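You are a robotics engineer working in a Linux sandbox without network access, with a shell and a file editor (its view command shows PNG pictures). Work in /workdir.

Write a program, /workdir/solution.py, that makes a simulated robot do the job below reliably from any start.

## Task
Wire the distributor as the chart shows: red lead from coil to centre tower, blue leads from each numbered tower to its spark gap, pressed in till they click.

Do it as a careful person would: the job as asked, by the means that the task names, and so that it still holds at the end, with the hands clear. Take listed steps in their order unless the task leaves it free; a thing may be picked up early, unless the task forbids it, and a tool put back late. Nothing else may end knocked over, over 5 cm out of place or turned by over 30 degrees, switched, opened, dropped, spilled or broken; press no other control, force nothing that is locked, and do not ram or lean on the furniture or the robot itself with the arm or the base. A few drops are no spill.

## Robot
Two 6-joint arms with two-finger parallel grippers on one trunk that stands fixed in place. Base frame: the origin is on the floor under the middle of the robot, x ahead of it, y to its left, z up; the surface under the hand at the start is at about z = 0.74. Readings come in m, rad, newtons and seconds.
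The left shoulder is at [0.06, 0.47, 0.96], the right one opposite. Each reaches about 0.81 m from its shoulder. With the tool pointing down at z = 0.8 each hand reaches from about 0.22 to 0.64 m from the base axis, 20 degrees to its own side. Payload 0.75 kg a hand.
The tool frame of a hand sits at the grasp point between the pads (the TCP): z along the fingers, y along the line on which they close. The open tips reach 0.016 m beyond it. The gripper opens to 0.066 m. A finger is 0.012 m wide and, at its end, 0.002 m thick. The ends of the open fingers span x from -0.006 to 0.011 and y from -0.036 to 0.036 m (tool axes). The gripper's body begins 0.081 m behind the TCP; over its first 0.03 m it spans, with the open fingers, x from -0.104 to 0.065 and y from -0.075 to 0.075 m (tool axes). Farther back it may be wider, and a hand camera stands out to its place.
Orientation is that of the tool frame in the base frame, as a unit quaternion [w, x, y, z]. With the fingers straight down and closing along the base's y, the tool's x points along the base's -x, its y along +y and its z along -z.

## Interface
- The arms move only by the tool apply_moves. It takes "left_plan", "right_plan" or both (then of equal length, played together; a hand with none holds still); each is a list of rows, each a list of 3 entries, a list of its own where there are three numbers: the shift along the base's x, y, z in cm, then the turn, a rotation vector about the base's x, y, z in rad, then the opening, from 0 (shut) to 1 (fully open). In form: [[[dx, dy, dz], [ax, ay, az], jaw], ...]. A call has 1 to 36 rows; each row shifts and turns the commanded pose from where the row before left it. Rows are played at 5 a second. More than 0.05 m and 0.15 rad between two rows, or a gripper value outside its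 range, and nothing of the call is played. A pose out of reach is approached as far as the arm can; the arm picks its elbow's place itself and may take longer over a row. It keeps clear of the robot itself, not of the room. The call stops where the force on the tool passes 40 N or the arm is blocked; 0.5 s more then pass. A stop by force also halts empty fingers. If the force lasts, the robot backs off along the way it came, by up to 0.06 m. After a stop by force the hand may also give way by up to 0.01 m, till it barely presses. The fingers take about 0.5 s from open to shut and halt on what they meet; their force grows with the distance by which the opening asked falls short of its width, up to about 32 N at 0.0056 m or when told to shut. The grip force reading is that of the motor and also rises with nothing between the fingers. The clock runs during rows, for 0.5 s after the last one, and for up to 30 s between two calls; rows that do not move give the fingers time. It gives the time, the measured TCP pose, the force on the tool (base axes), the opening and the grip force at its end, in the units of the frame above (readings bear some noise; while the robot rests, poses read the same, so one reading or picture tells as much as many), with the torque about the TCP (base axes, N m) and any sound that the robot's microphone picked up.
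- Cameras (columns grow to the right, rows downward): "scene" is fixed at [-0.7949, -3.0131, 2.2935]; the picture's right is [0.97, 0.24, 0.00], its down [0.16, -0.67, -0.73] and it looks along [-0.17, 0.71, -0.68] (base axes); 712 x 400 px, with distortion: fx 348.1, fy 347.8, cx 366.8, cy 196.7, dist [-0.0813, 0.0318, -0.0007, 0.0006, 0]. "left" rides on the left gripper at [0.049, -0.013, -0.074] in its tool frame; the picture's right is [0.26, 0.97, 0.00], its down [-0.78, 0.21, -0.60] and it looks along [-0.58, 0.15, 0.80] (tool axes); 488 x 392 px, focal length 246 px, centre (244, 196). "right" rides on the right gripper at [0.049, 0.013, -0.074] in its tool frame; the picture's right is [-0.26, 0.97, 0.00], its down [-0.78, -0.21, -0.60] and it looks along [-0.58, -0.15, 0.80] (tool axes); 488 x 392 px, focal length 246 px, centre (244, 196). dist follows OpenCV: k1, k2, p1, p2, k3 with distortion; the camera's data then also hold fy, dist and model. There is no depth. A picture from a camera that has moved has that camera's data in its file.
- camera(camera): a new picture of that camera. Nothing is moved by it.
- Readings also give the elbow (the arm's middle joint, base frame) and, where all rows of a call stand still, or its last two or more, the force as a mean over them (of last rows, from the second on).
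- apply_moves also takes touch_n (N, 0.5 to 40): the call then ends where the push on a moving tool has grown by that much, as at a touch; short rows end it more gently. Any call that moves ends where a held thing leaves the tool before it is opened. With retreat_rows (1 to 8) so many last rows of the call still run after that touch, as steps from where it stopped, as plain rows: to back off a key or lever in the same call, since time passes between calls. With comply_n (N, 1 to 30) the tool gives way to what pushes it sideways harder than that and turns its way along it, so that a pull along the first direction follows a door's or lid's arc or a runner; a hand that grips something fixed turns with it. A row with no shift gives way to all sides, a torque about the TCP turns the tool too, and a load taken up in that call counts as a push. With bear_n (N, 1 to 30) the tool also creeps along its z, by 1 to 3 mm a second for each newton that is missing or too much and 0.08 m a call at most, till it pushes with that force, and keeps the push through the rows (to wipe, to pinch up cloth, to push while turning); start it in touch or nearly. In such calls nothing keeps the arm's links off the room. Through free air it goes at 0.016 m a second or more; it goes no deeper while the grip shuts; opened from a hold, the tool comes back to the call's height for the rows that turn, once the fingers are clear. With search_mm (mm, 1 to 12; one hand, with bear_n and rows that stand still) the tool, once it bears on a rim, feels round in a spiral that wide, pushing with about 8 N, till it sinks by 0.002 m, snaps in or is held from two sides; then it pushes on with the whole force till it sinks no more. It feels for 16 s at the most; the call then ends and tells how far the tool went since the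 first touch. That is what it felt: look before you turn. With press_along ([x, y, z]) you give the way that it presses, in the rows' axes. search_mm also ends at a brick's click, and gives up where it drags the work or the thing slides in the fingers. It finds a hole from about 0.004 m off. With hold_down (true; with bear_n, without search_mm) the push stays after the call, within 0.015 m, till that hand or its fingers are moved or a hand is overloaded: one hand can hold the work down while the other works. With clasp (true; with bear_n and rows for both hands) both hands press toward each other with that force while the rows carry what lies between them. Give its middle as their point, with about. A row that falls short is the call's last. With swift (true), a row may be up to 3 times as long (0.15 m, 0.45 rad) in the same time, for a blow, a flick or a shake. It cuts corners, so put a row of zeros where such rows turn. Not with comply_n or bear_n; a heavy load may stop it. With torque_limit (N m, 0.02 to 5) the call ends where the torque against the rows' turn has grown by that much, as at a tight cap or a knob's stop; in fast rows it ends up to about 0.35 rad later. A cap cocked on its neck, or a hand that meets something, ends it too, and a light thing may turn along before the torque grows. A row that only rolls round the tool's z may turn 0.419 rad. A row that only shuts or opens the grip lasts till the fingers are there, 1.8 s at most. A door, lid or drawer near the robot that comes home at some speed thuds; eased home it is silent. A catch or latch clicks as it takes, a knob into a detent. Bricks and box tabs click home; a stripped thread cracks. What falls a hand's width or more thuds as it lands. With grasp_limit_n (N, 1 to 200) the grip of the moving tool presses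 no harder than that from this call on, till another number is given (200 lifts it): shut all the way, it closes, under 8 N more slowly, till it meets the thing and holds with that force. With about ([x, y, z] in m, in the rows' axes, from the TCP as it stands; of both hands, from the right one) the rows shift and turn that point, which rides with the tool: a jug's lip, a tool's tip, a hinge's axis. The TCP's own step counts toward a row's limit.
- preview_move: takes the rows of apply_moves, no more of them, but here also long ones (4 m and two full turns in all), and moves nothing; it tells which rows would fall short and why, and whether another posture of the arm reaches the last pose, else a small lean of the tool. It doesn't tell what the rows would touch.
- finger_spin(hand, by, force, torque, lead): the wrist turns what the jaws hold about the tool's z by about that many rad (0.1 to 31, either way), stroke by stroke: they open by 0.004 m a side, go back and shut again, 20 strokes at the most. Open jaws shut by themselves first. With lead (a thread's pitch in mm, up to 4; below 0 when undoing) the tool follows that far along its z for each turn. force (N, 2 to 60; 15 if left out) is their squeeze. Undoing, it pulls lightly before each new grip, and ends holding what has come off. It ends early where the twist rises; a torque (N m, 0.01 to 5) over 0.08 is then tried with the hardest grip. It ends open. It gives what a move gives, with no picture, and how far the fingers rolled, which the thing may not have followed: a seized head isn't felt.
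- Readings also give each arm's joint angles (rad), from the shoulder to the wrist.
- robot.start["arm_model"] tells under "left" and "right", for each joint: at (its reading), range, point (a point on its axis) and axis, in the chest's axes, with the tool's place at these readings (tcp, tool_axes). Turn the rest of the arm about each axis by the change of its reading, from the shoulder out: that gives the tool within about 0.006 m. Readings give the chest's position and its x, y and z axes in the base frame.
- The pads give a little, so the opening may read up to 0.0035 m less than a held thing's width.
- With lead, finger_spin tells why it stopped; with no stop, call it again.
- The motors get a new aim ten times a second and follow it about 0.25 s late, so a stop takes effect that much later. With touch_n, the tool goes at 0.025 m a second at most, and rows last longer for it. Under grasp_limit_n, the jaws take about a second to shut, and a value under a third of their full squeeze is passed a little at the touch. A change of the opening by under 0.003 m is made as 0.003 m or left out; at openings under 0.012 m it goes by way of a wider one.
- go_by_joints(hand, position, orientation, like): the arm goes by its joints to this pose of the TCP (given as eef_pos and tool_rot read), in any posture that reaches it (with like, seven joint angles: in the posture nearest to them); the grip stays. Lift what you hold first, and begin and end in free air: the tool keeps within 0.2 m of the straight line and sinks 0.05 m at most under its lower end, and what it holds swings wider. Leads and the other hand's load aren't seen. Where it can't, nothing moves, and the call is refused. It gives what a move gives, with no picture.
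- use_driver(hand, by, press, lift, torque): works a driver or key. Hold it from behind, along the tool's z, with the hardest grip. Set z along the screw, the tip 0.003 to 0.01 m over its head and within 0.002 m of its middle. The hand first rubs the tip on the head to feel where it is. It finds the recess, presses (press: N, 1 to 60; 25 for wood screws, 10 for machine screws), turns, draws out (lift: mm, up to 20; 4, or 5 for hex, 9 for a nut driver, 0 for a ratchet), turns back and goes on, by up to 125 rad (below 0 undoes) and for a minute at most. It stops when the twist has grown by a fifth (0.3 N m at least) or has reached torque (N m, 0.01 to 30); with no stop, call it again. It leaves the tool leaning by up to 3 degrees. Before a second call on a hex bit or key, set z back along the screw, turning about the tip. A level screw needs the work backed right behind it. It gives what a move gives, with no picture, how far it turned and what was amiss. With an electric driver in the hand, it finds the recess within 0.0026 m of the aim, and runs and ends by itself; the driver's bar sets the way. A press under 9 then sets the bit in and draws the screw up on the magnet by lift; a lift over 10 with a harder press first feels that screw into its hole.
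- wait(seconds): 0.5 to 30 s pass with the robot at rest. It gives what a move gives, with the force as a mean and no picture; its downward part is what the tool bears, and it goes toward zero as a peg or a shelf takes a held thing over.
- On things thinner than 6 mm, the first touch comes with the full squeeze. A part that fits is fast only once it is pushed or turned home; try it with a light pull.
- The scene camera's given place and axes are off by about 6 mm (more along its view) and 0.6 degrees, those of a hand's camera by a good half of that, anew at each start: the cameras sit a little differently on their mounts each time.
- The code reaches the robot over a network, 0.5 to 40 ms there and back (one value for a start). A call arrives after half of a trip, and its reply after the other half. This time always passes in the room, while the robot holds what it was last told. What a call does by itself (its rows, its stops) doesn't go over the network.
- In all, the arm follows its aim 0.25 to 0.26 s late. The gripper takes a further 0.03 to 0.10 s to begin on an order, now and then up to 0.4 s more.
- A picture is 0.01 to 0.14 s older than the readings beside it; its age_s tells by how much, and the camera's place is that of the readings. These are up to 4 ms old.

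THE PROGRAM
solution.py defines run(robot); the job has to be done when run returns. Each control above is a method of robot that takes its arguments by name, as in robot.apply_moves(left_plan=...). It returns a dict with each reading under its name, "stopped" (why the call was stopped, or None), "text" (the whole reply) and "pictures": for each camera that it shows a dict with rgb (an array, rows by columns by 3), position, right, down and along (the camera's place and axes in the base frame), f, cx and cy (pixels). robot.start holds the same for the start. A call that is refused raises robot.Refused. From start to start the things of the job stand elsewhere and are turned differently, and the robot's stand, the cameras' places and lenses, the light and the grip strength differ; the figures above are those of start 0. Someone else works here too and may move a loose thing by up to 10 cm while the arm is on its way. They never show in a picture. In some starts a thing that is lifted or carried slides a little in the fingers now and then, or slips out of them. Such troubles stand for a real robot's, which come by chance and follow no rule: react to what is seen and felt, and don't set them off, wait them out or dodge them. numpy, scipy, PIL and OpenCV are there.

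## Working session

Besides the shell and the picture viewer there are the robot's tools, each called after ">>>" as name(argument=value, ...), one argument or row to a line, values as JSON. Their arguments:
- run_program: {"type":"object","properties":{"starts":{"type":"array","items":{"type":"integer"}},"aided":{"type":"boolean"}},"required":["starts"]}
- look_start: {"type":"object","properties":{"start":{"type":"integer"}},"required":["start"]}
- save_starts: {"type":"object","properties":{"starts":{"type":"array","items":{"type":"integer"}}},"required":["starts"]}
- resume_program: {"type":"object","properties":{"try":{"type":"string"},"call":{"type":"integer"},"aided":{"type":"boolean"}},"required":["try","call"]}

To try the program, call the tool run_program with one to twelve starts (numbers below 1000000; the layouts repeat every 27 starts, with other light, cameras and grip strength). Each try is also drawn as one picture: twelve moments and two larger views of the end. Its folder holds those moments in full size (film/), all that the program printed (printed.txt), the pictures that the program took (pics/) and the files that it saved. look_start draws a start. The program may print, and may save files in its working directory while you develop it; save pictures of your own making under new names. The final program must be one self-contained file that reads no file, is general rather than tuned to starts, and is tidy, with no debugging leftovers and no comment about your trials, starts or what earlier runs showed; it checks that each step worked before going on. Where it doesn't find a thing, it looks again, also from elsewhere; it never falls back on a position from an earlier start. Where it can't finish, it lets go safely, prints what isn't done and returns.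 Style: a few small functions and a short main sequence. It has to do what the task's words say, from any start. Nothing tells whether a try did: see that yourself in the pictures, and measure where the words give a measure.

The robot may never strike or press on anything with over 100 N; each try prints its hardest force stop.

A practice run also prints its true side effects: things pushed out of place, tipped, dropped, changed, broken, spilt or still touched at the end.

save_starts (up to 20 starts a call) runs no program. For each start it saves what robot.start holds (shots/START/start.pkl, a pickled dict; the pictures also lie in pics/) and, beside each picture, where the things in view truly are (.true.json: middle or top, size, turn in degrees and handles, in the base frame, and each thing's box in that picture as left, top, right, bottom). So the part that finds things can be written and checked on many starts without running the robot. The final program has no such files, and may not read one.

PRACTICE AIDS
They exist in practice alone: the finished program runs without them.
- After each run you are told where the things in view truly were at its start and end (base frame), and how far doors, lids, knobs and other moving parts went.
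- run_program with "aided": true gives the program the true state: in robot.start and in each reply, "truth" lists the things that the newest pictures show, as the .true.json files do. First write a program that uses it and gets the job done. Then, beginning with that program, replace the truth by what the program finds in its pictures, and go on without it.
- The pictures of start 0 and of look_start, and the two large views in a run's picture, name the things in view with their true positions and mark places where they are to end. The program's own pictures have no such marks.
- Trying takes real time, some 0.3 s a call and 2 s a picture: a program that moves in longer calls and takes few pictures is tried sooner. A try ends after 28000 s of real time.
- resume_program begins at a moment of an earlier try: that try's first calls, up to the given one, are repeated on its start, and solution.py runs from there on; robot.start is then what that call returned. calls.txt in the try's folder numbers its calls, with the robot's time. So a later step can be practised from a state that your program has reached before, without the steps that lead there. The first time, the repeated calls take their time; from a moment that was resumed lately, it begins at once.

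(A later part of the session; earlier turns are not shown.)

```bash
cd /workdir && ls && wc -l src/*.py && cat dev/tail.py && cat src/i_main.py
```

```text
__pycache__
dev
mk.sh
mont.py
notes.txt
pics
runs
shots
solution.py
src
src_old10
src_old11
src_old12
src_old3
src_old4
src_old5
src_old6
src_old7
src_old8
src_old9
start0
    71 src/a_head.py
    98 src/b_view.py
   137 src/c_board.py
   175 src/d_boot.py
   227 src/e_arm.py
   246 src/f_bench.py
   491 src/g_grip.py
   229 src/h_plug.py
   308 src/i_main.py
  1982 total

# ---- development only
import pickle, sys, traceback
np.set_printoptions(precision=3, suppress=True, linewidth=220, floatmode='maxprec')
LOG = []; CALLS = [0]; TRUTH = [None]; VIEWS = []
def fmt(x):
    if isinstance(x, np.ndarray): return str(x.round(1 if np.abs(x).max() > 1.5 else 3))
    if isinstance(x, (float, np.floating)): return f'{x:.2f}'
    if isinstance(x, (list, tuple)): return '(' + ' '.join(map(fmt, x)) + ')'
    return str(x)
OUT = open('notes.txt', 'w')
def note(*a):
    OUT.write(f'c{CALLS[0]} p{len(LOG) - 1} ' + ' '.join(map(fmt, a)) + '\n'); OUT.flush()
class Spy:
    def __init__(s, robot): s.robot = robot; s.start = robot.start; s.Refused = robot.Refused
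    def __getattr__(s, k):
        def f(**kw):
            CALLS[0] += 1; r = getattr(s.robot, k)(**kw); TRUTH[0] = r.get('truth')
            extra = [l[:260] for l in r['text'].split('\n') if not l.startswith(('left_', 'right_', 'chest', 'time', 'stops so far')) and 'joints allow' not in l and l != 'heard: snap']
            if k == 'camera': s.last = r['pictures'][kw['camera']]
            elif extra or r['stopped']: note('!!', 'snap' in r['text'], [e.replace('out of reach, approached as far as the arm can', 'oor').replace('(the readings are from after the stop)', '') for e in extra])
            return r
        return f
_look = Arm.look
def look(self):
    if len(LOG) > 480: raise RuntimeError('budget')
    v = _look(self); rgb = self.robot.last['rgb']
    LOG.append(dict(jpg=cv2.imencode('.jpg', rgb, [1, 97])[1], arm=self.name, tag=sys._getframe(1).f_code.co_name + '/' + sys._getframe(2).f_code.co_name, eye0=v.eye, axes0=v.axes, f=v.f,
                    reading=self.reading, errors=self.errors, mount=self.mount, truth=TRUTH[0], call=CALLS[0], width=self.width, fits=[], view=v.__dict__,
                    board=None if BENCH[0].board is None else (*BENCH[0].board.origin[:2], BENCH[0].board.yaw)))
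    v.log = LOG[-1]
    for old in LOG[:-6]:
        if 'view' in old: d = old.pop('view'); old.update(eye=d['eye'], axes=d['axes'])
    return v
Arm.look = look
_fitted = Boot.fitted
def fitted(self, views, *a, **k):
    b = _fitted(self, views, *a, **k); views[0].log['fits'].append((b.tip, b.axis, b.agree)); return b
Boot.fitted = fitted
BENCH = [None]
_init = Bench.__init__
def init(self, robot): BENCH[0] = self; _init(self, robot)
Bench.__init__ = init
STATES = {}
TRIES = 9
def mark(bench, lead):
    arm = getattr(bench, lead.hand); note('=====', LEADS.index(lead), len(bench.plugged), arm.reply['time'])
    keep = lambda o, skip: {k: v for k, v in o.__dict__.items() if k not in skip}; e = bench.expected
    STATES[CALLS[0]] = dict(lead=LEADS.index(lead), board=(*bench.board.origin[:2], bench.board.yaw), plugged=bench.plugged, expected=e and (e.tip, e.axis, e.colour),
        lying=[(b.tip, b.axis, b.colour) for b in bench.lying], arms={n: pickle.loads(pickle.dumps(keep(getattr(bench, n), ('robot', 'reply', 'held')))) for n in ('left', 'right')})
    pickle.dump(STATES, open('states.pkl', 'wb'))
def oops(trouble):
    tb = traceback.extract_tb(sys.exc_info()[2]); note('OOPS', str(trouble)[:60], '/'.join(f.name for f in tb[1:])); A = BENCH[0].busy; note('  at', (BENCH[0].board.local(A.pose()[0]) / MM).round(), A.pose()[1][:, 2], A.q.round(2), A.force, A.torque)
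    bench = BENCH[0]; arm = bench.busy; other = bench.left if arm is bench.right else bench.right
    if np.linalg.norm(other.pose()[0] - bench.park_pose(other)[0]) < .05 and np.linalg.norm(arm.pose()[0] - bench.board.origin) < .3:
        with suppress(Trouble):
            bench.aim_at(other, bench.board.world(np.array([-.02, 0, .15])), bench.heading(other, 65), 45 * DEG, .45); observe(other); bench.travel(other, *bench.park_pose(other), 2)
def observe(arm): arm.look(); note('observed')
def resumed(robot):
    import base64
    st = pickle.loads(base64.b64decode(RESUME)); bench = Bench(robot); bench.board = Board(*st['board']); bench.plugged = st['plugged']; bench.lying = [Boot(*b) for b in st['lying']]
    bench.expected = st['expected'] and Boot(*st['expected'])
    for n, d in st['arms'].items(): getattr(bench, n).__dict__.update(d)
    bench.busy = getattr(bench, LEADS[st['lead']].hand)
    for lead in LEADS[st['lead']:st['lead'] + COUNT]: wire(bench, lead)
    print(bench.plugged)
_run = resumed if 'RESUME' in globals() else run
def run(robot):
    try: _run(Spy(robot))
    except Exception: note('EXC', repr(sys.exc_info()[1])[:150], [f.name for f in traceback.extract_tb(sys.exc_info()[2])][2:], traceback.extract_tb(sys.exc_info()[2])[-1].lineno); print(repr(sys.exc_info()[1])[:150])
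    for old in LOG:
        if 'view' in old: d = old.pop('view'); old.update(eye=d['eye'], axes=d['axes'])
    pickle.dump(LOG, open('log.pkl', 'wb'))

# ---------------------------------------------------------------- one lead

def usual_costs(bench, arm):
    """How awkward a lead without kinks is to plug in, for each side on which its free boot may hang; 0 is for unknown."""
    costs = {side: plan(bench, arm, usual_grip(), usual_free_boot(usual_grip(), bench.lead.colour, side))[0] for side in (1, -1)}
    return {**costs, 0: max(costs.values())}


def choose_boot(bench, arm, boots):
    """The lying boot that suits the lead best, how its lead lies and the slant of the grip. A steep grip only serves to move a lead."""
    lies, costs = how_they_lie(boots), usual_costs(bench, arm)
    tilts = {0: 9, -20 * DEG: 10, **{tilt: cost for (_, tilt), (cost, _) in onward_costs(bench, [arm], bench.lead.sockets[0]).items()}}
    choices = []
    for boot in boots:
        _, side, bend, untidy, crossed = lies[boot]
        cost = (min(costs[side] - min(costs.values()), 4) + 8 * ramp(-side * bend, 3 * DEG, 9 * DEG) + 0.5 * untidy + 6 * boot.clutter
                + 7 * (crossed and bench.lead is LEADS[2])
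                + 4 * (1 - boot.agree) + 8 * boot.tip[0] + 10 * abs(boot.tip[1] - bench.board.origin[1]) - 20 * draped(bench, boot)
                + 4 * bench.failures("boot", boot.tip, 0.025) + sum(5 * (np.linalg.norm(boot.tip - tip) < near) for tip in bench.awkward for near in (0.025, 0.09))
                + 30 * (arm is bench.left and boot.colour == "blue" and boot.tip[1] < bench.board.origin[1]))
        choices += [(cost + extra, table_grip(boot, tilt), boot, lies[boot], tilt) for tilt, extra in tilts.items()]
    note([(b.colour, b.at(.027)[:2], round(bearing(b.axis) / DEG), b.clutter, int(lies[b].side), round(lies[b].bend / DEG), lies[b].untidy) for b in boots])
    return bench.easiest(arm, choices, 0.004, 0, 0.028)[2:]


def clear_board(bench, arm, colour):
    """Moves a lead that has fallen on the board to the table."""
    heading, middle = bench.heading(arm, 50), bench.board.world(np.array([-0.03, 0.05 * arm.side, 0.05]))
    boot = find_loose(bench, arm, middle, 0.22, colour, heading)
    if boot:
        take_loose(bench, boot, loose_grip(bench, boot, {(arm, tilt): (0, heading) for tilt in TILTS}))
        arm.go(*bench.nearly(arm, np.r_[arm.pose()[0][:2], 1.02], arm.pose()[1]), 1, 0.03)
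        put_down(bench, arm)


def fetch(bench, arm, lead):
    """Takes a lead by one of its boots; what lies in the way is moved first."""
    bench.use(arm)
    due = sum(name not in bench.plugged for other in LEADS if other[:2] == lead[:2] for name in other.sockets)
    tidied = bool(bench.failed)
    for x in (0.22, 0.22, 0.36, 0.22, 0.22):
        bench.lying = boots_on_table(bench, arm, x)
        boots = [boot for boot in bench.lying if boot.colour == lead.colour]
        on_top = [other for other in bench.lying for boot in boots if boot.tangled and not tidied
                  and other.colour == "blue" and np.linalg.norm(other.at(0.14) - boot.at(0.027)) < 0.13]
        if len(boots) < due - 1 and bench.dropped:
            bench.dropped = False
            clear_board(bench, arm, lead.colour)
        elif boots:
            boot, lie, tilt = choose_boot(bench, arm, list(set(on_top)) or boots)
            note('chosen', boot.colour, boot.at(.027), round(tilt / DEG))
            bench.choice, bench.side, others = ("boot", boot.tip), lie.side, bench.lying
            if pinned(bench, arm, boot):
                unpin(bench, arm, max(boot, lie.fellow or boot, key=lambda one: one.tip[1] * arm.side))
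                continue
            bench.lying = [other for other in others if other not in (boot, lie.fellow)]
            pick_up(bench, arm, boot, tilt, others)
            lift_lead(bench, arm, boot)
            if tilt > 0 and not on_top:
                return
            put_down(bench, arm)
            tidied = True
    bench.dropped = True
    raise Trouble(f"no {lead.colour} lead can be taken")


def settled(bench, boot, entry):
    """Where a hanging boot ends when the other is carried into its socket: its pin slides little on what it meets squarely."""
    def blocked(tips, depth=0.0):
        return np.all([(bench.clearances(tips + step) <= 0) | (tips[:, 2] + step[2] < TABLE)
                       for step in depth * np.array([EX, -EX, EY, -EY, EZ])], axis=0)

    height = 0.034 + entry.rise
    tips = np.array([*[boot.tip + lift * EZ for lift in np.arange(0, height + 0.004, 0.004)],
                     *[way_back(boot.tip + height * EZ, entry, distance) for distance in np.arange(0, 0.11, 0.005)],
                     *[way_back(boot.tip + lift * EZ, entry, 0.11) for lift in np.arange(height, 0.32, 0.004)]])
    tips = tips[np.flatnonzero(blocked(tips, 0.008)).max(initial=0):]
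    tip = tips[blocked(tips).argmin()]
    for axis in bench.board.axes.T[:2]:
        slide = np.linspace(tip, tip + 0.5 * axis * ((boot.tip - tip) @ axis), 10)
        tip = tip if blocked(slide).any() else slide[-1]
    spin = turn(np.cross(boot.axis, (boot.tip - tip) * [1, 1, 0]) / 0.22)
    return Boot(tip, spin @ boot.axis, boot.colour, boot.tail @ spin.T)


def hanging_cost(bench, boot, entry, other):
    """How badly a free boot would hang: against the board, among the cables, or so that the lead must twist."""
    top, rest = bench.board.socket(entry.socket), settled(bench, boot, entry)
    leg, lift = np.array([rest.at(s) for s in (0.02, 0.04, 0.07, 0.11, 0.15)]), rest.tip[2] - boot.tip[2]
    pinch = max(ramp(np.hypot(*(boot.at(0.04) - bench.board.socket(name))[:2]), 0.04, 0.02) for name in (entry.socket, *bench.plugged))
    twist = wrap(bearing(boot.at(0.054) - top) - bearing(bench.board.socket(other) - top))
    lies_down = ramp(lift, 0.04, 0.07)
    cramped = ramp(bench.room(leg[:3] + 0.04 * lies_down * EZ, 0.004), 0.012 + 0.04 * lies_down, -0.008)
    return (2 * min(lift / 0.04, 1.5) ** 2 + 6 * cramped + 0.6 * twist ** 2 + 10 * pinch + 6 * ramp(rest.at(0.03)[0], 0.3, 0.25)
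            + 3 * sum(bench.snag(leg - distance * level(entry.way), 0.008) for distance in (0, 0.03, 0.06)))


def plan(bench, arm, held, free):
    """The first socket and heading after which the free boot is best taken and plugged in, and where it will hang."""
    before, plans, rise = bench.plugged, [], np.clip((held.tip - free.tip) @ held.axis - 0.083, 0, 0.1)
    for first, second in (bench.lead.sockets, bench.lead.sockets[::-1]):
        choices = []
        for entry in entries(bench, arm, held, first):
            entry = entry._replace(rise=rise)
            boot = carried(free, *upright_pose(held, bench.board.socket(first) - PIN * EZ, entry.heading))
            cost = entry.cost + hanging_cost(bench, boot, entry, second) + 12 * first.startswith("tower") + 3 * first.startswith("centre")
            choices.append((cost, entry, settled(bench, boot, entry)))
        bench.plugged = before + (first,)
        onward = onward_costs(bench, bench.arms, second)
        for cost, entry, boot in sorted(choices)[:12]:
            if not plans or cost < min(plans)[0]:
                plans.append((cost + loose_grip(bench, boot, onward, 10).cost, entry, boot))
        bench.plugged = before
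    return min(plans)


def first_end(bench, arm):
    """Plugs in the held boot; a lead that hangs awkwardly is laid down again, to be taken otherwise or for a later gap."""
    free = free_boot(bench, arm) or usual_free_boot(arm.held, bench.lead.colour, bench.side or arm.side)
    bench.side = np.sign(free.at(0.15)[1])
    cost, entry, bench.expected = plan(bench, arm, arm.held, free)
    note('plan', entry.socket, round(entry.heading / DEG), 'cost', cost, (bench.board.local(bench.expected.at(0.027)) / MM).round(), bench.expected.axis.round(2))
    crossed_legs = bench.lead.colour == "blue" and (arm.held.at(0.027) - free.at(0.027)) @ arm.held.axis < 0.06
    if bench.rejections <= (bench.lead in LEADS[2:4]) + crossed_legs:
        if crossed_legs or cost > 7 and cost > min(usual_costs(bench, arm).values()) + 6:
            bench.rejections += 1
            put_down(bench, arm)
            bench.awkward.append(bench.choice[1])
            raise Trouble("the lead hangs awkwardly from this boot")
    bench.patience = max(cost, 6) + 8
    plug(bench, arm, entry)


def blackness(view, boot):
    return sample(colour_maps(view), view.project(boot.at(np.arange(0.03, 0.043, 0.002)[:, None]))[None])[0, :, 0].mean()


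def filled(bench, arm, name):
    """Looks from three sides whether a boot stands in a socket."""
    boot, signs = Boot(bench.board.socket(name) - 0.011 * EZ, EZ), []
    bench.use(arm)
    for degrees in (15, 50, 85):
        if bench.aim_at(arm, boot.at(0.03), bench.heading(arm, degrees), 38 * DEG, 0.21):
            view, agree = bench.close_look(arm), 0
            with suppress(Trouble):
                agree = refind(view, boot, 0.006, lambda fit: np.r_[(fit.tip - boot.tip) / [0.002, 0.002, 0.006], (fit.axis - EZ) / 0.1], 0.3).agree
            signs.append(blackness(view, boot) * ramp(agree, 0.15, 0.55))
            note('filled', name, blackness(view, boot), agree)
    return sum(signs) > 0.4 * len(signs)


def resume(bench, arm, name):
    """Looks whether a mishap has left the boot standing in its socket, and if so presses it home."""
    if filled(bench, arm, name):
        boot = Boot(bench.board.socket(name) - 0.011 * EZ, EZ, bench.lead.colour)
        grip = loose_grip(bench, boot, onward_costs(bench, bench.arms, name))
        take_loose(bench, boot, grip)
        plug(bench, grip.arm, *entries(bench, grip.arm, grip.arm.held, name, [bearing(grip.toward)]))
    bench.doubtful = None


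def find_free_end(bench, lead, onward):
    """Looks for the free boot of a lead that is half in: where it should hang, and then as far as its cable reaches."""
    if bench.expected:
        grip, middle = loose_grip(bench, bench.expected, onward), bench.expected.at(0.027)
        heading = bearing(grip.toward + 0.3 * level(onward[grip.arm, TILT][1]))
        yield find_loose(bench, grip.arm, middle, 0.11, lead.colour, heading)
    own = getattr(bench, lead.hand)
    for arm, ahead, aside in ((own, -0.03, 0.08), (own, -0.1, -0.03), (bench.other(own), -0.03, 0.06)):
        middle = np.r_[bench.anchor()[:2] + [ahead, aside * arm.side], TABLE + 0.05]
        yield find_loose(bench, arm, middle, 0.22, lead.colour, bench.heading(arm, 50))


def better_place(bench, boot, onward):
    """The way round the lead's first socket to where its free boot would be easier to take, as places of the pin."""
    anchor, choices = bench.anchor(), []
    for swing in np.array([-120, -90, -60, -30, 30, 60, 90, 120]) * DEG:
        arc = np.array([anchor + 0.085 * level(bearing(boot.tip - anchor) + share * swing) for share in (1 / 3, 2 / 3, 1)])
        plumb = arc[-1] - np.outer(np.arange(0, anchor[2] - TABLE, 0.002), EZ)
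        foot = plumb[bench.clearances(plumb) > 0].min(axis=0, initial=2)
        if foot[2] < TABLE + 0.03 and bench.clearances(arc + 0.004 * EZ).min() > 0:
            cost = loose_grip(bench, Boot(foot, EZ), onward, 10).cost + abs(swing) + 30 * bench.snag(arc + 0.06 * EZ, 0.01)
            choices.append((cost, [*arc + 0.004 * EZ, foot]))
    if not choices:
        raise Trouble("there is no better place for the free boot")
    return min(choices, key=lambda choice: choice[0])[1]


def draw_out(bench, boot, onward):
    """Lifts a free boot that can't be got at by its cable, and stands it in a better place."""
    tips, along = better_place(bench, boot, onward), unit(boot.tail[-1] - boot.tail[-5])
    piece = Boot(boot.tip + boot.tail[-3] - GRIP_AT * along, along)
    grip = loose_grip(bench, piece, {(arm, TILT): (-5 * arm.side * np.sign(tips[-1] - boot.tip)[1], bench.heading(arm, 60)) for arm in bench.arms})
    arm, (point, axes) = grip.arm, grip_pose(piece, grip.toward, TILT, 0.004)
    note('draw', arm.name, grip.cost, round(bearing(grip.toward) / DEG), (bench.board.local(np.array([boot.tip, point, *tips])) / MM).round().tolist())
    bench.use(arm)
    bench.choice, arm.opening = (arm.name, grip.toward), 0.036
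    bench.travel(arm, *bench.nearly(arm, point - 0.06 * axes[:, 2], axes))
    arm.go(point, axes, 0.6, 0.004)
    arm.grip(0)
    note('cable', arm.width / MM)
    if not 0.002 < arm.width < 0.011:
        raise Trouble("the fingers missed the cable")
    for tip in (np.r_[boot.tip[:2], tips[0][2]], *tips):
        arm.go(*bench.nearly(arm, point + tip - boot.tip, axes), 0.6, 0.015)
    bench.expected = Boot(tips[-1], EZ, boot.colour)
    arm.release(0.036)
    arm.go(*bench.nearly(arm, arm.pose()[0] - 0.06 * axes[:, 2], axes), 1, 0.03)


def second_end(bench, name):
    """Takes the free boot and plugs it in; where it is too hard to get at, it is only moved."""
    onward = onward_costs(bench, bench.arms, name)
    boot = next(filter(None, find_free_end(bench, bench.lead, onward)), None)
    if not boot:
        raise Trouble(f"the free boot for the {name} can't be found")
    grip, bench.expected = loose_grip(bench, boot, onward), boot
    if grip.cost > bench.patience and len(boot.tail) and boot.colour == "blue":
        bench.patience += 10
        return draw_out(bench, boot, onward)
    bench.patience -= 3
    take_loose(bench, boot, grip)
    plug(bench, grip.arm, min(entries(bench, grip.arm, grip.arm.held, name)))


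def put_back(bench, arm):
    """Takes a boot that is still held back to where it hung, or lays its lead on the table, unless it stands in its socket."""
    point, axes = arm.pose()
    stands = bench.doubtful and np.linalg.norm(arm.place(arm.held.at(PIN)) - bench.board.socket(bench.doubtful[1])) < 0.009
    if not arm.has_boot():
        bench.dropped = True
    elif not stands and np.linalg.norm(point - arm.taken_at[0]) > 0.015:
        arm.go(*bench.nearly(arm, point + 0.035 * EZ, axes), 0.5, 1)
        put_down(bench, arm) if bench.anchor() is None else bench.travel(arm, *arm.taken_at)


def back_out(bench, arm):
    """After a mishap: puts back what is held, frees the hand and parks both arms."""
    bench.failed.append(bench.choice)
    bench.choice = None, None
    with suppress(Trouble):
        bench.dismiss_watcher()
    with suppress(Trouble):
        arm.relax()
        if arm.held is not None:
            put_back(bench, arm)
    for veer in (0, 0.8, -0.8):
        with suppress(Trouble):
            arm.release(max(arm.opening, 0.026))
            axes = arm.pose()[1]
            heading = bearing(axes[:, 2] - axes[:, 0])
            if bench.room(*arm.balls(*arm.pose(), arm.opening)) < 0.06:
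                arm.go(*bench.nearly(arm, arm.pose()[0] - 0.015 * axes[:, 2], axes), 0.7, 1)
            if any(np.linalg.norm(arm.pose()[0] - boot.tip) < 0.2 for boot in bench.seated()):
                withdraw(bench, arm, Entry(0, None, heading, heading - veer * arm.side), 0.08)
            bench.park(arm)
            return bench.park(bench.other(arm))


def wire(bench, lead):
    """Plugs in both ends of a lead, starting again from what is found after each mishap."""
    bench.begin(lead)
    arm = getattr(bench, lead.hand)
    while empty := [name for name in lead.sockets if name not in bench.plugged]:
        if len(bench.failed) >= TRIES:
            raise Trouble(f"the lead from the {lead.sockets[0]} to the {lead.sockets[1]} won't go in")
        try:
            mark(bench, lead)
            if bench.doubtful:
                resume(bench, *bench.doubtful)
            elif len(empty) == 2:
                fetch(bench, arm, lead)
                first_end(bench, arm)
            else:
                second_end(bench, *empty)
            if bench.anchor() is None:
                bench.park(bench.busy)
        except Trouble as trouble:
            oops(trouble)
            back_out(bench, bench.busy)


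def inspect(bench, arm):
    """Looks the board over, and strikes off the sockets whose boot has come out again."""
    bench.use(arm)
    views = [bench.close_look(arm) for degrees in (35, 75)
             if bench.aim_at(arm, bench.board.world(np.array([-0.01, 0, 0.16])), bench.heading(arm, degrees), 40 * DEG, 0.36)]
    note('inspect', [[round(blackness(view, boot), 1) for boot in bench.seated()] for view in views])
    bench.plugged = tuple(name for name, boot in zip(bench.plugged, bench.seated())
                          if any(blackness(view, boot) > 0.3 for view in views) or any(filled(bench, hand, name) for hand in bench.arms))
    bench.park(arm)


def run(robot):
    bench = Bench(robot)
    try:
        bench.survey()
        for _ in range(2):
            if len(bench.plugged) < len(SOCKETS):
                for lead in LEADS:
                    wire(bench, lead)
                for arm in bench.arms:
                    inspect(bench, arm)
    except Trouble as trouble:
        print(f"Stopped: {trouble}")
    empty = [name for name in SOCKETS if name not in bench.plugged]
    print(f"Not wired: {', '.join(empty)}" if empty else "All five leads are in.")
```

```bash
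cd /workdir && cat src/h_plug.py
```

```text
# ---------------------------------------------------------------- plugging a boot in

Entry = namedtuple("Entry", "cost socket heading way rise", defaults=[0])    # rise keeps a low-hanging free boot off the table


def way_back(point, entry, distance):
    """A point on the way out from a socket: first off the boot, then along the entry's way."""
    return point - 0.02 * level(entry.heading) - distance * level(entry.way) + (0.007 + 0.2 * distance) * EZ


def entries(bench, arm, held, name, headings=None):
    """For each heading of the hand at a socket, how awkward it is and the best way to come and go."""
    widest = 65 if name == "tower 1" else 115      # from farther round, lead 1 would be wound about the red one
    feet = [bench.board.socket(other) for other in bench.plugged if other.startswith("gap") or other in bench.lead.sockets]
    for heading in bench.heading(arm, np.arange(-10, widest + 1, 5)) if headings is None else headings:
        point, axes = upright_pose(held, bench.board.socket(name) - PIN * EZ, heading)
        cost = max(bench.strain(arm, point + z * EZ, axes, 0.022) for z in (0, 0.03)) + 3 * bench.failures(name, heading, 0.2)
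        cost += 4 * ramp(arm.stretch(point, axes), 0.57, 0.6)
        cost += 5 * (name == "tower 2" and arm is bench.right)    # its fingers wedge against the centre boot
        cost += 6 * max([((point - foot) @ level(heading) > 0.06) * ramp(abs((point - foot) @ axes[:, 1]), 0.077, 0.057)
                         for foot in feet], default=0)    # the gripper's rail must not get caught behind a lead
        ways = [Entry(cost, name, heading, heading + veer) for veer in (0, 0.5, -0.5, 1, -1)]
        yield ways[0] if cost > 20 else min(entry._replace(cost=cost + 0.3 * abs(entry.way - heading) + sum(
            min(bench.strain(arm, way_back(point, entry, distance), axes, 0.024), 12) / 4 for distance in (0.02, 0.045, 0.07, 0.1)))
            for entry in ways)


def onward_costs(bench, arms, name):
    """For each arm and slant of the grip, how awkward a socket is to reach and from which heading."""
    costs = {}
    for arm in arms:
        for tilt in TILTS:
            entry = min(entries(bench, arm, usual_grip(tilt), name))
            costs[arm, tilt] = entry.cost + 0.7 * ((TILT - tilt) / (8 * DEG)) ** 2 + (arm is not bench.busy), entry.heading
    return costs


def screening(view, boot):
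    """How much of a boot's lower half a blue cable hides."""
    spots = grid(boot.at(0.016), (boot.axis * 0.002, 4), (unit(np.cross(boot.axis, boot.tip - view.eye)) * 0.002, 3))
    return sample(colour_maps(view), view.project(spots)[None])[0, :, 3].mean()


def watch_socket(bench, arm, name):
    """Sets the other hand's camera to look at a socket across this hand's line of sight, where there is room for that."""
    watcher, top, choices = bench.other(arm), bench.board.socket(name), []
    (centres, radii), watcher.opening = arm.balls(*arm.pose(), arm.width), FULL_OPENING
    for heading in bench.heading(watcher, np.arange(-10, 121, 6)):
        for pitch, distance in ((56, 0.22), (46, 0.22), (36, 0.22), (56, 0.28), (46, 0.28), (36, 0.28)):
            pose = watcher.watch_pose(top, heading, pitch * DEG, distance)
            sight = top + 0.004 * EZ - np.outer(np.arange(0.02, 0.2, 0.006), tool_axes(heading, (pitch + 17) * DEG)[:, 2])
            clear = min(bench.clearances(sight).min(), (cdist(sight, centres) - radii).min())
            to_cables = cdist(bench.board.local(sight), obstacles(bench.plugged)[1]).min(initial=1)
            apart = (cdist(watcher.balls(*pose, FULL_OPENING)[0], centres) - radii).min()
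            choices.append((8 * (level(heading) @ level(bearing(arm.pose()[1][:, 2]))) ** 2 + 6 * ramp(clear, 0.008, 0)
                            + 3 * ramp(to_cables, 0.022, 0.01) + 10 * ramp(apart, 0.08, 0.04) + 15 * (distance - 0.22), pose, heading))
    for _ in range(3):
        cost, pose, heading = bench.easiest(watcher, choices, 0.02)
        if cost + bench.strain(watcher, *pose, FULL_OPENING, 0.02) > 8:
            return
        bench.watcher, choices = watcher, [choice for choice in choices if abs(choice[2] - heading) > 3 * DEG]
        with suppress(Trouble):
            bench.travel(watcher, *pose, 2)
        S = screening(bench.close_look(watcher), Boot(top, EZ)); note('watch', cost, round(heading / DEG), S)
        if S < 0.12:
            return


def seen_across(boot, view, side):
    """Corrects a held boot's range, and its slant toward its own hand's camera, by a view from the side."""
    sight, grip = level(bearing(boot.tip - view.eye)), boot.at(GRIP_AT)
    guesses = [Boot(boot.tip + a * sight, grip - boot.tip + (b - a) * sight, boot.colour)
               for a in np.arange(-12, 13, 3) * MM for b in (-1.5 * MM, 1.5 * MM)]
    return max((guess.fitted([view, side], lambda fit: np.r_[(fit.at(GRIP_AT) - grip) / 0.003, (fit.axis - boot.axis) / 0.15], (3, 2, 2))
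                for guess in guesses), key=lambda fit: fit.agree)


def pin_offset(bench, arm, name, pin_free=False):
    """From the socket's mouth to the pin's tip, and the turn that would set the boot upright."""
    view = bench.close_look(arm)
    boot = measure_held(arm, view, pin_free and not bench.watcher)
    if bench.watcher and (side := bench.close_look(bench.watcher)).agree > 60 and screening(side, boot) < 0.3:
        note('  one', ((boot.tip - bench.board.socket(name)) / MM).round(1), (boot.axis[:2] / DEG).round(1), int(side.agree))
        boot = seen_across(boot, view, side)
        arm.held = in_tool(boot, *arm.seen_pose(view))
    if view.agree < 10:
        raise Trouble(f"the {name} can't be made out")
    offset = boot.tip - bench.board.socket(name)
    if offset[2] < -6 * MM and sample(colour_maps(view), view.project(boot.at(0.002))[None, None])[0, 0, 1] > 0.8:
        offset[:2] = 0.012 * unit(view.eye - boot.tip)[:2]    # brass that shows below the mouth is before the post
    note('  off', (offset / MM).round(1), (boot.axis[:2] / DEG).round(1), int(view.agree), boot.agree)
    return offset, np.cross(boot.axis, EZ)


def hover(bench, arm, name):
    """Brings the pin just above the socket's mouth, with the boot upright; gives its height."""
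    for attempt in range(9):
        offset, spin = pin_offset(bench, arm, name, True)
        swing = arm.jacobian(arm.held.tip)[:, 1]
        miss, upright = offset - 0.004 * swing / swing[2], np.linalg.norm(spin) < (1.5 + 0.5 * attempt) * DEG
        if attempt == 8 or upright and np.hypot(*miss[:2]) < (1 + 0.1 * attempt) * MM and abs(miss[2]) < 2.5 * MM:
            return offset[2]
        if offset[2] < 1 * MM:
            if attempt == 0:
                arm.relax()
            arm.shift((0.006 - offset[2]) * EZ, arm.held.tip)
        elif upright:
            arm.shift(-miss * (1 if attempt < 3 else 0.7), arm.held.tip)
        else:
            arm.lean(spin, arm.held.tip)


def enter(bench, arm, name):
    """Sets the pin lightly on the socket and nudges it, by sight, till it has dropped into the hole."""
    for _ in range(4):
        arm.lower(hover(bench, arm, name) + 0.007, arm.held.tip)
        note('lowered')
        for _ in range(4):
            offset, spin = pin_offset(bench, arm, name)
            aside = np.hypot(*offset[:2])
            if offset[2] < -1.4 * MM and aside < min(-offset[2] - 0.3 * MM, 3.5 * MM):
                return offset, spin
            if aside > 5 * MM or offset[2] < -5 * MM:
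                break
            arm.shift(np.r_[-1.3 * offset[:2], -0.0015 - max(offset[2], 0)], arm.held.tip)
    raise Trouble(f"the pin did not find the {name}")


def press(arm, most):
    """Pushes straight down, ever harder and giving way to the sides, till just after the boot has snapped in."""
    start, snaps, forces = arm.q, arm.snaps, []
    with suppress(Trouble):
        for _ in range(16):
            last = arm.snaps > snaps
            step = arm.jacobian(arm.held.tip).T @ np.r_[0.5 * arm.force[:2], np.clip(arm.force[2] - most, -4, 0)] / STIFFNESS
            step[3:] += 0.3 * (start - arm.q)[3:]
            arm.command([step / 2] * 2)
            forces.append(f'{arm.force[2]:.0f}/{np.hypot(*arm.force[:2]):.0f}/{(arm.pose(start)[0] - arm.pose()[0])[2] / MM:.0f}' + '*' * (arm.snaps > snaps))
            if last or arm.pose(start)[0][2] - arm.pose()[0][2] > 0.018:
                break
    arm.relax()
    note('  press', *forces)


def grip_higher(arm):
    """Moves the fingers back up a boot that stands in its socket, if they have slid down it."""
    short = 0.006 - (TIPS - arm.held.at(PIN)) @ arm.held.axis
    if short > 0.002:
        note('higher', short / MM)
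        arm.grip(0.021)
        before = arm.pose()[0]
        arm.shift(short * EZ)
        arm.held = Boot(arm.held.tip - (arm.pose()[0] - before)[2] * arm.held.axis, arm.held.axis, arm.held.colour)
        arm.grip(0)


def push_home(bench, arm, name):
    """Enters and presses till the boot has been heard to snap in and is seen to sit deep, or is seen to sit on its post."""
    watch_socket(bench, arm, name)
    snaps, (offset, spin) = arm.snaps, pin_offset(bench, arm, name, True)
    for most in (30, 34, 36, 37):
        if offset[2] > -6 * MM or np.hypot(*offset[:2]) > 9 * MM:
            offset, spin = enter(bench, arm, name)
        else:
            grip_higher(arm)
        if np.linalg.norm(spin) > 1.2 * DEG:
            arm.lean(spin, arm.held.tip)
        press(arm, most)
        offset, spin = pin_offset(bench, arm, name)
        if offset[2] < (-10 if arm.snaps > snaps else -13) * MM and np.hypot(*offset[:2]) < 9 * MM and (arm.snaps > snaps or most > 30):
            return
    raise Trouble(f"the boot did not snap into the {name}")


def withdraw(bench, arm, entry, distance):
    """Draws the hand back along an entry's way; where a lead has hooked its rail, it gives way and turns out of the loop."""
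    (point, axes), gone, side, turns = arm.pose(), 0, 0, 0
    while turns < 5:
        pose, hooked = bench.nearly(arm, way_back(point, entry, gone), axes), True
        if gone > 0.04 and bench.strain(arm, *pose, arm.opening) > 20:
            return
        with suppress(Trouble):
            arm.go(*pose, 1, 1)
            hooked = np.linalg.norm(arm.force) > 11 and gone > 0
        if turns or hooked: note('hooked' if hooked else '  out', gone, arm.force, arm.torque, round(bearing(arm.pose()[1][:, 2]) / DEG))
        if hooked:
            side, turns = side or np.sign(arm.torque[2]), turns + 1
            spin, hook = turn(EZ * 0.28 * side), axes @ np.array([0, -0.07 * side, -0.089])
            point, axes, gone = point + hook - spin @ hook + 0.01 * side * axes[:, 1], spin @ axes, max(gone - 0.03, 0.001)
        elif gone < distance:
            gone += 0.022
        else:
            return
    raise Trouble("a lead has hooked the hand")


def bring(bench, arm, entry):
    """Carries the held boot to just above a socket; gives the entry as it was made."""
    name, top, height = entry.socket, bench.board.socket(entry.socket), 0.024 + entry.rise
    point, axes = upright_pose(arm.held, top + height * EZ, entry.heading)
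    bench.travel(arm, *bench.nearly(arm, way_back(point, entry, 0.11), axes))
    arm.feel_slack()
    measure_held(arm, bench.close_look(arm))
    entry = min(entries(bench, arm, arm.held, name, entry.heading + np.arange(-3, 4) * 3 * DEG),
                key=lambda other: other.cost + 3 * abs(other.heading - entry.heading))
    note('entry', name, 'cost', entry.cost, 'h', round(entry.heading / DEG), 'w', round(entry.way / DEG))
    if entry.cost > 30:
        raise Trouble(f"the hand can't get at the {name} with the boot as it is held")
    point, axes = upright_pose(arm.held, top + height * EZ, entry.heading)
    for distance in (0.055, 0):
        arm.go(*bench.nearly(arm, way_back(point, entry, distance), axes), 1, 0.012)
    arm.go(*upright_pose(arm.held, top + 0.009 * EZ, entry.heading), 0.6, 0.005)
    note('  force', arm.force)
    return entry


def plug(bench, arm, entry):
    """Plugs the held boot into a socket, lets go of it and draws back."""
    bench.choice = entry.socket, entry.heading
    if np.linalg.norm(arm.place(arm.held.at(0.008)) - bench.board.socket(entry.socket)) > 0.012:
        entry = bring(bench, arm, entry)
    bench.doubtful = arm, entry.socket
    push_home(bench, arm, entry.socket)
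    bench.plugged, bench.doubtful = bench.plugged + (entry.socket,), None
    arm.release(0.024)
    bench.dismiss_watcher()
    withdraw(bench, arm, entry, 0.15 if bench.anchor() is None else 0.05)
```

```bash
cd /workdir && cat dev/l.sh dev/s.sh dev/w.py; ls runs | tail -25; grep -n "p14[0-9]\|p15[0-9]" runs/045_11*/notes.txt | cut -c1-220
```

```text
#!/bin/bash
# l.sh RUN START LEAD : compact story from a lead on
awk -v k="===== $3 " 'index($0,k){f=1} f' /workdir/runs/$1_start$2/notes.txt | grep -E "${P:- free | plan | take |OOPS|draw|cable|chosen|EXC}" | cut -d' ' -f2- | sed 's/  */ /g; s/\[ /[/g; s/ \]/]/g; s/\. / /g; s/\.\]/]/g; s/\b0\.\([0-9]\)/.\1/g; s/ cost / $/; s/ ((.*//; s/the lead hangs awkwardly.*/awk/; s/second_end/2nd/; s/first_end/1st/; s/take_and_plug.//; s/did not get through its move (stopped in row [0-9]*/stop/; s/.move.follow.command//; s/.follow.command//; s/OOPS the/!!/; s/OOPS/!!/; s/chosen blue/ch/' | cut -c1-${W:-110} | head -${N:-40} | tr '\n' ';'; echo
#!/bin/bash
# s.sh RUN start... : one line per step
r=$1; shift; L=${@:-$(ls /workdir/runs | grep ^$r | sed 's/.*start//' | sort -n)}
for s in $L; do echo "## $s"; grep -E "${P:-free|plan|take|OOPS|hooked|EXC}" /workdir/runs/${r}_start$s/notes.txt | sed 's/  */ /g; s/\[ /[/g; s/ \]/]/g; s/\. / /g; s/\.\]/]/g; s/\b0\.\([0-9]\)/.\1/g; s/second_end/2nd/; s/first_end/1st/; s/did not get through its move (stopped in/stop/; s/ True//; s/ cost / $/; s/^c[0-9]* //' | cut -c1-${W:-130} | head -${N:-60}; done
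# usage: w.py cols scale RUN:idx,idx RUN:idx ...
from v import *
ims=[]; k=float(sys.argv[2])
for a in sys.argv[3:]:
    run,ids=a.split(':'); log=pickle.load(open(f"/workdir/runs/{run.split('_')[0]}_start{run.split('_')[1]}/log.pkl",'rb'))
    for i in map(int,ids.split(',')):
        l=log[i]; v=view(l); im=canvas(v,max(k,1),f"{run.split('_')[1]}:{i}{l['arm'][0]} {l['tag'][:22]}")
        for tip,axis,ag in l['fits']:
            if ag>.4 or len(l['fits'])<3: dots(im,v,Boot(tip,axis).edges(v.eye)[0],(255,255,0))
        ims.append(im)
mont(ims,'/workdir/pics/a.png',int(sys.argv[1]),min(k,1))
041_start91
042_start1
042_start10
042_start13
042_start14
042_start16
042_start19
042_start2
042_start22
042_start3
042_start6
042_start7
042_start9
043_start1
044_start10
045_start11
045_start12
045_start13
045_start14
045_start16
045_start20
045_start6
045_start7
045_start8
045_start9grep: runs/045_11*/notes.txt: No such file or directory
```

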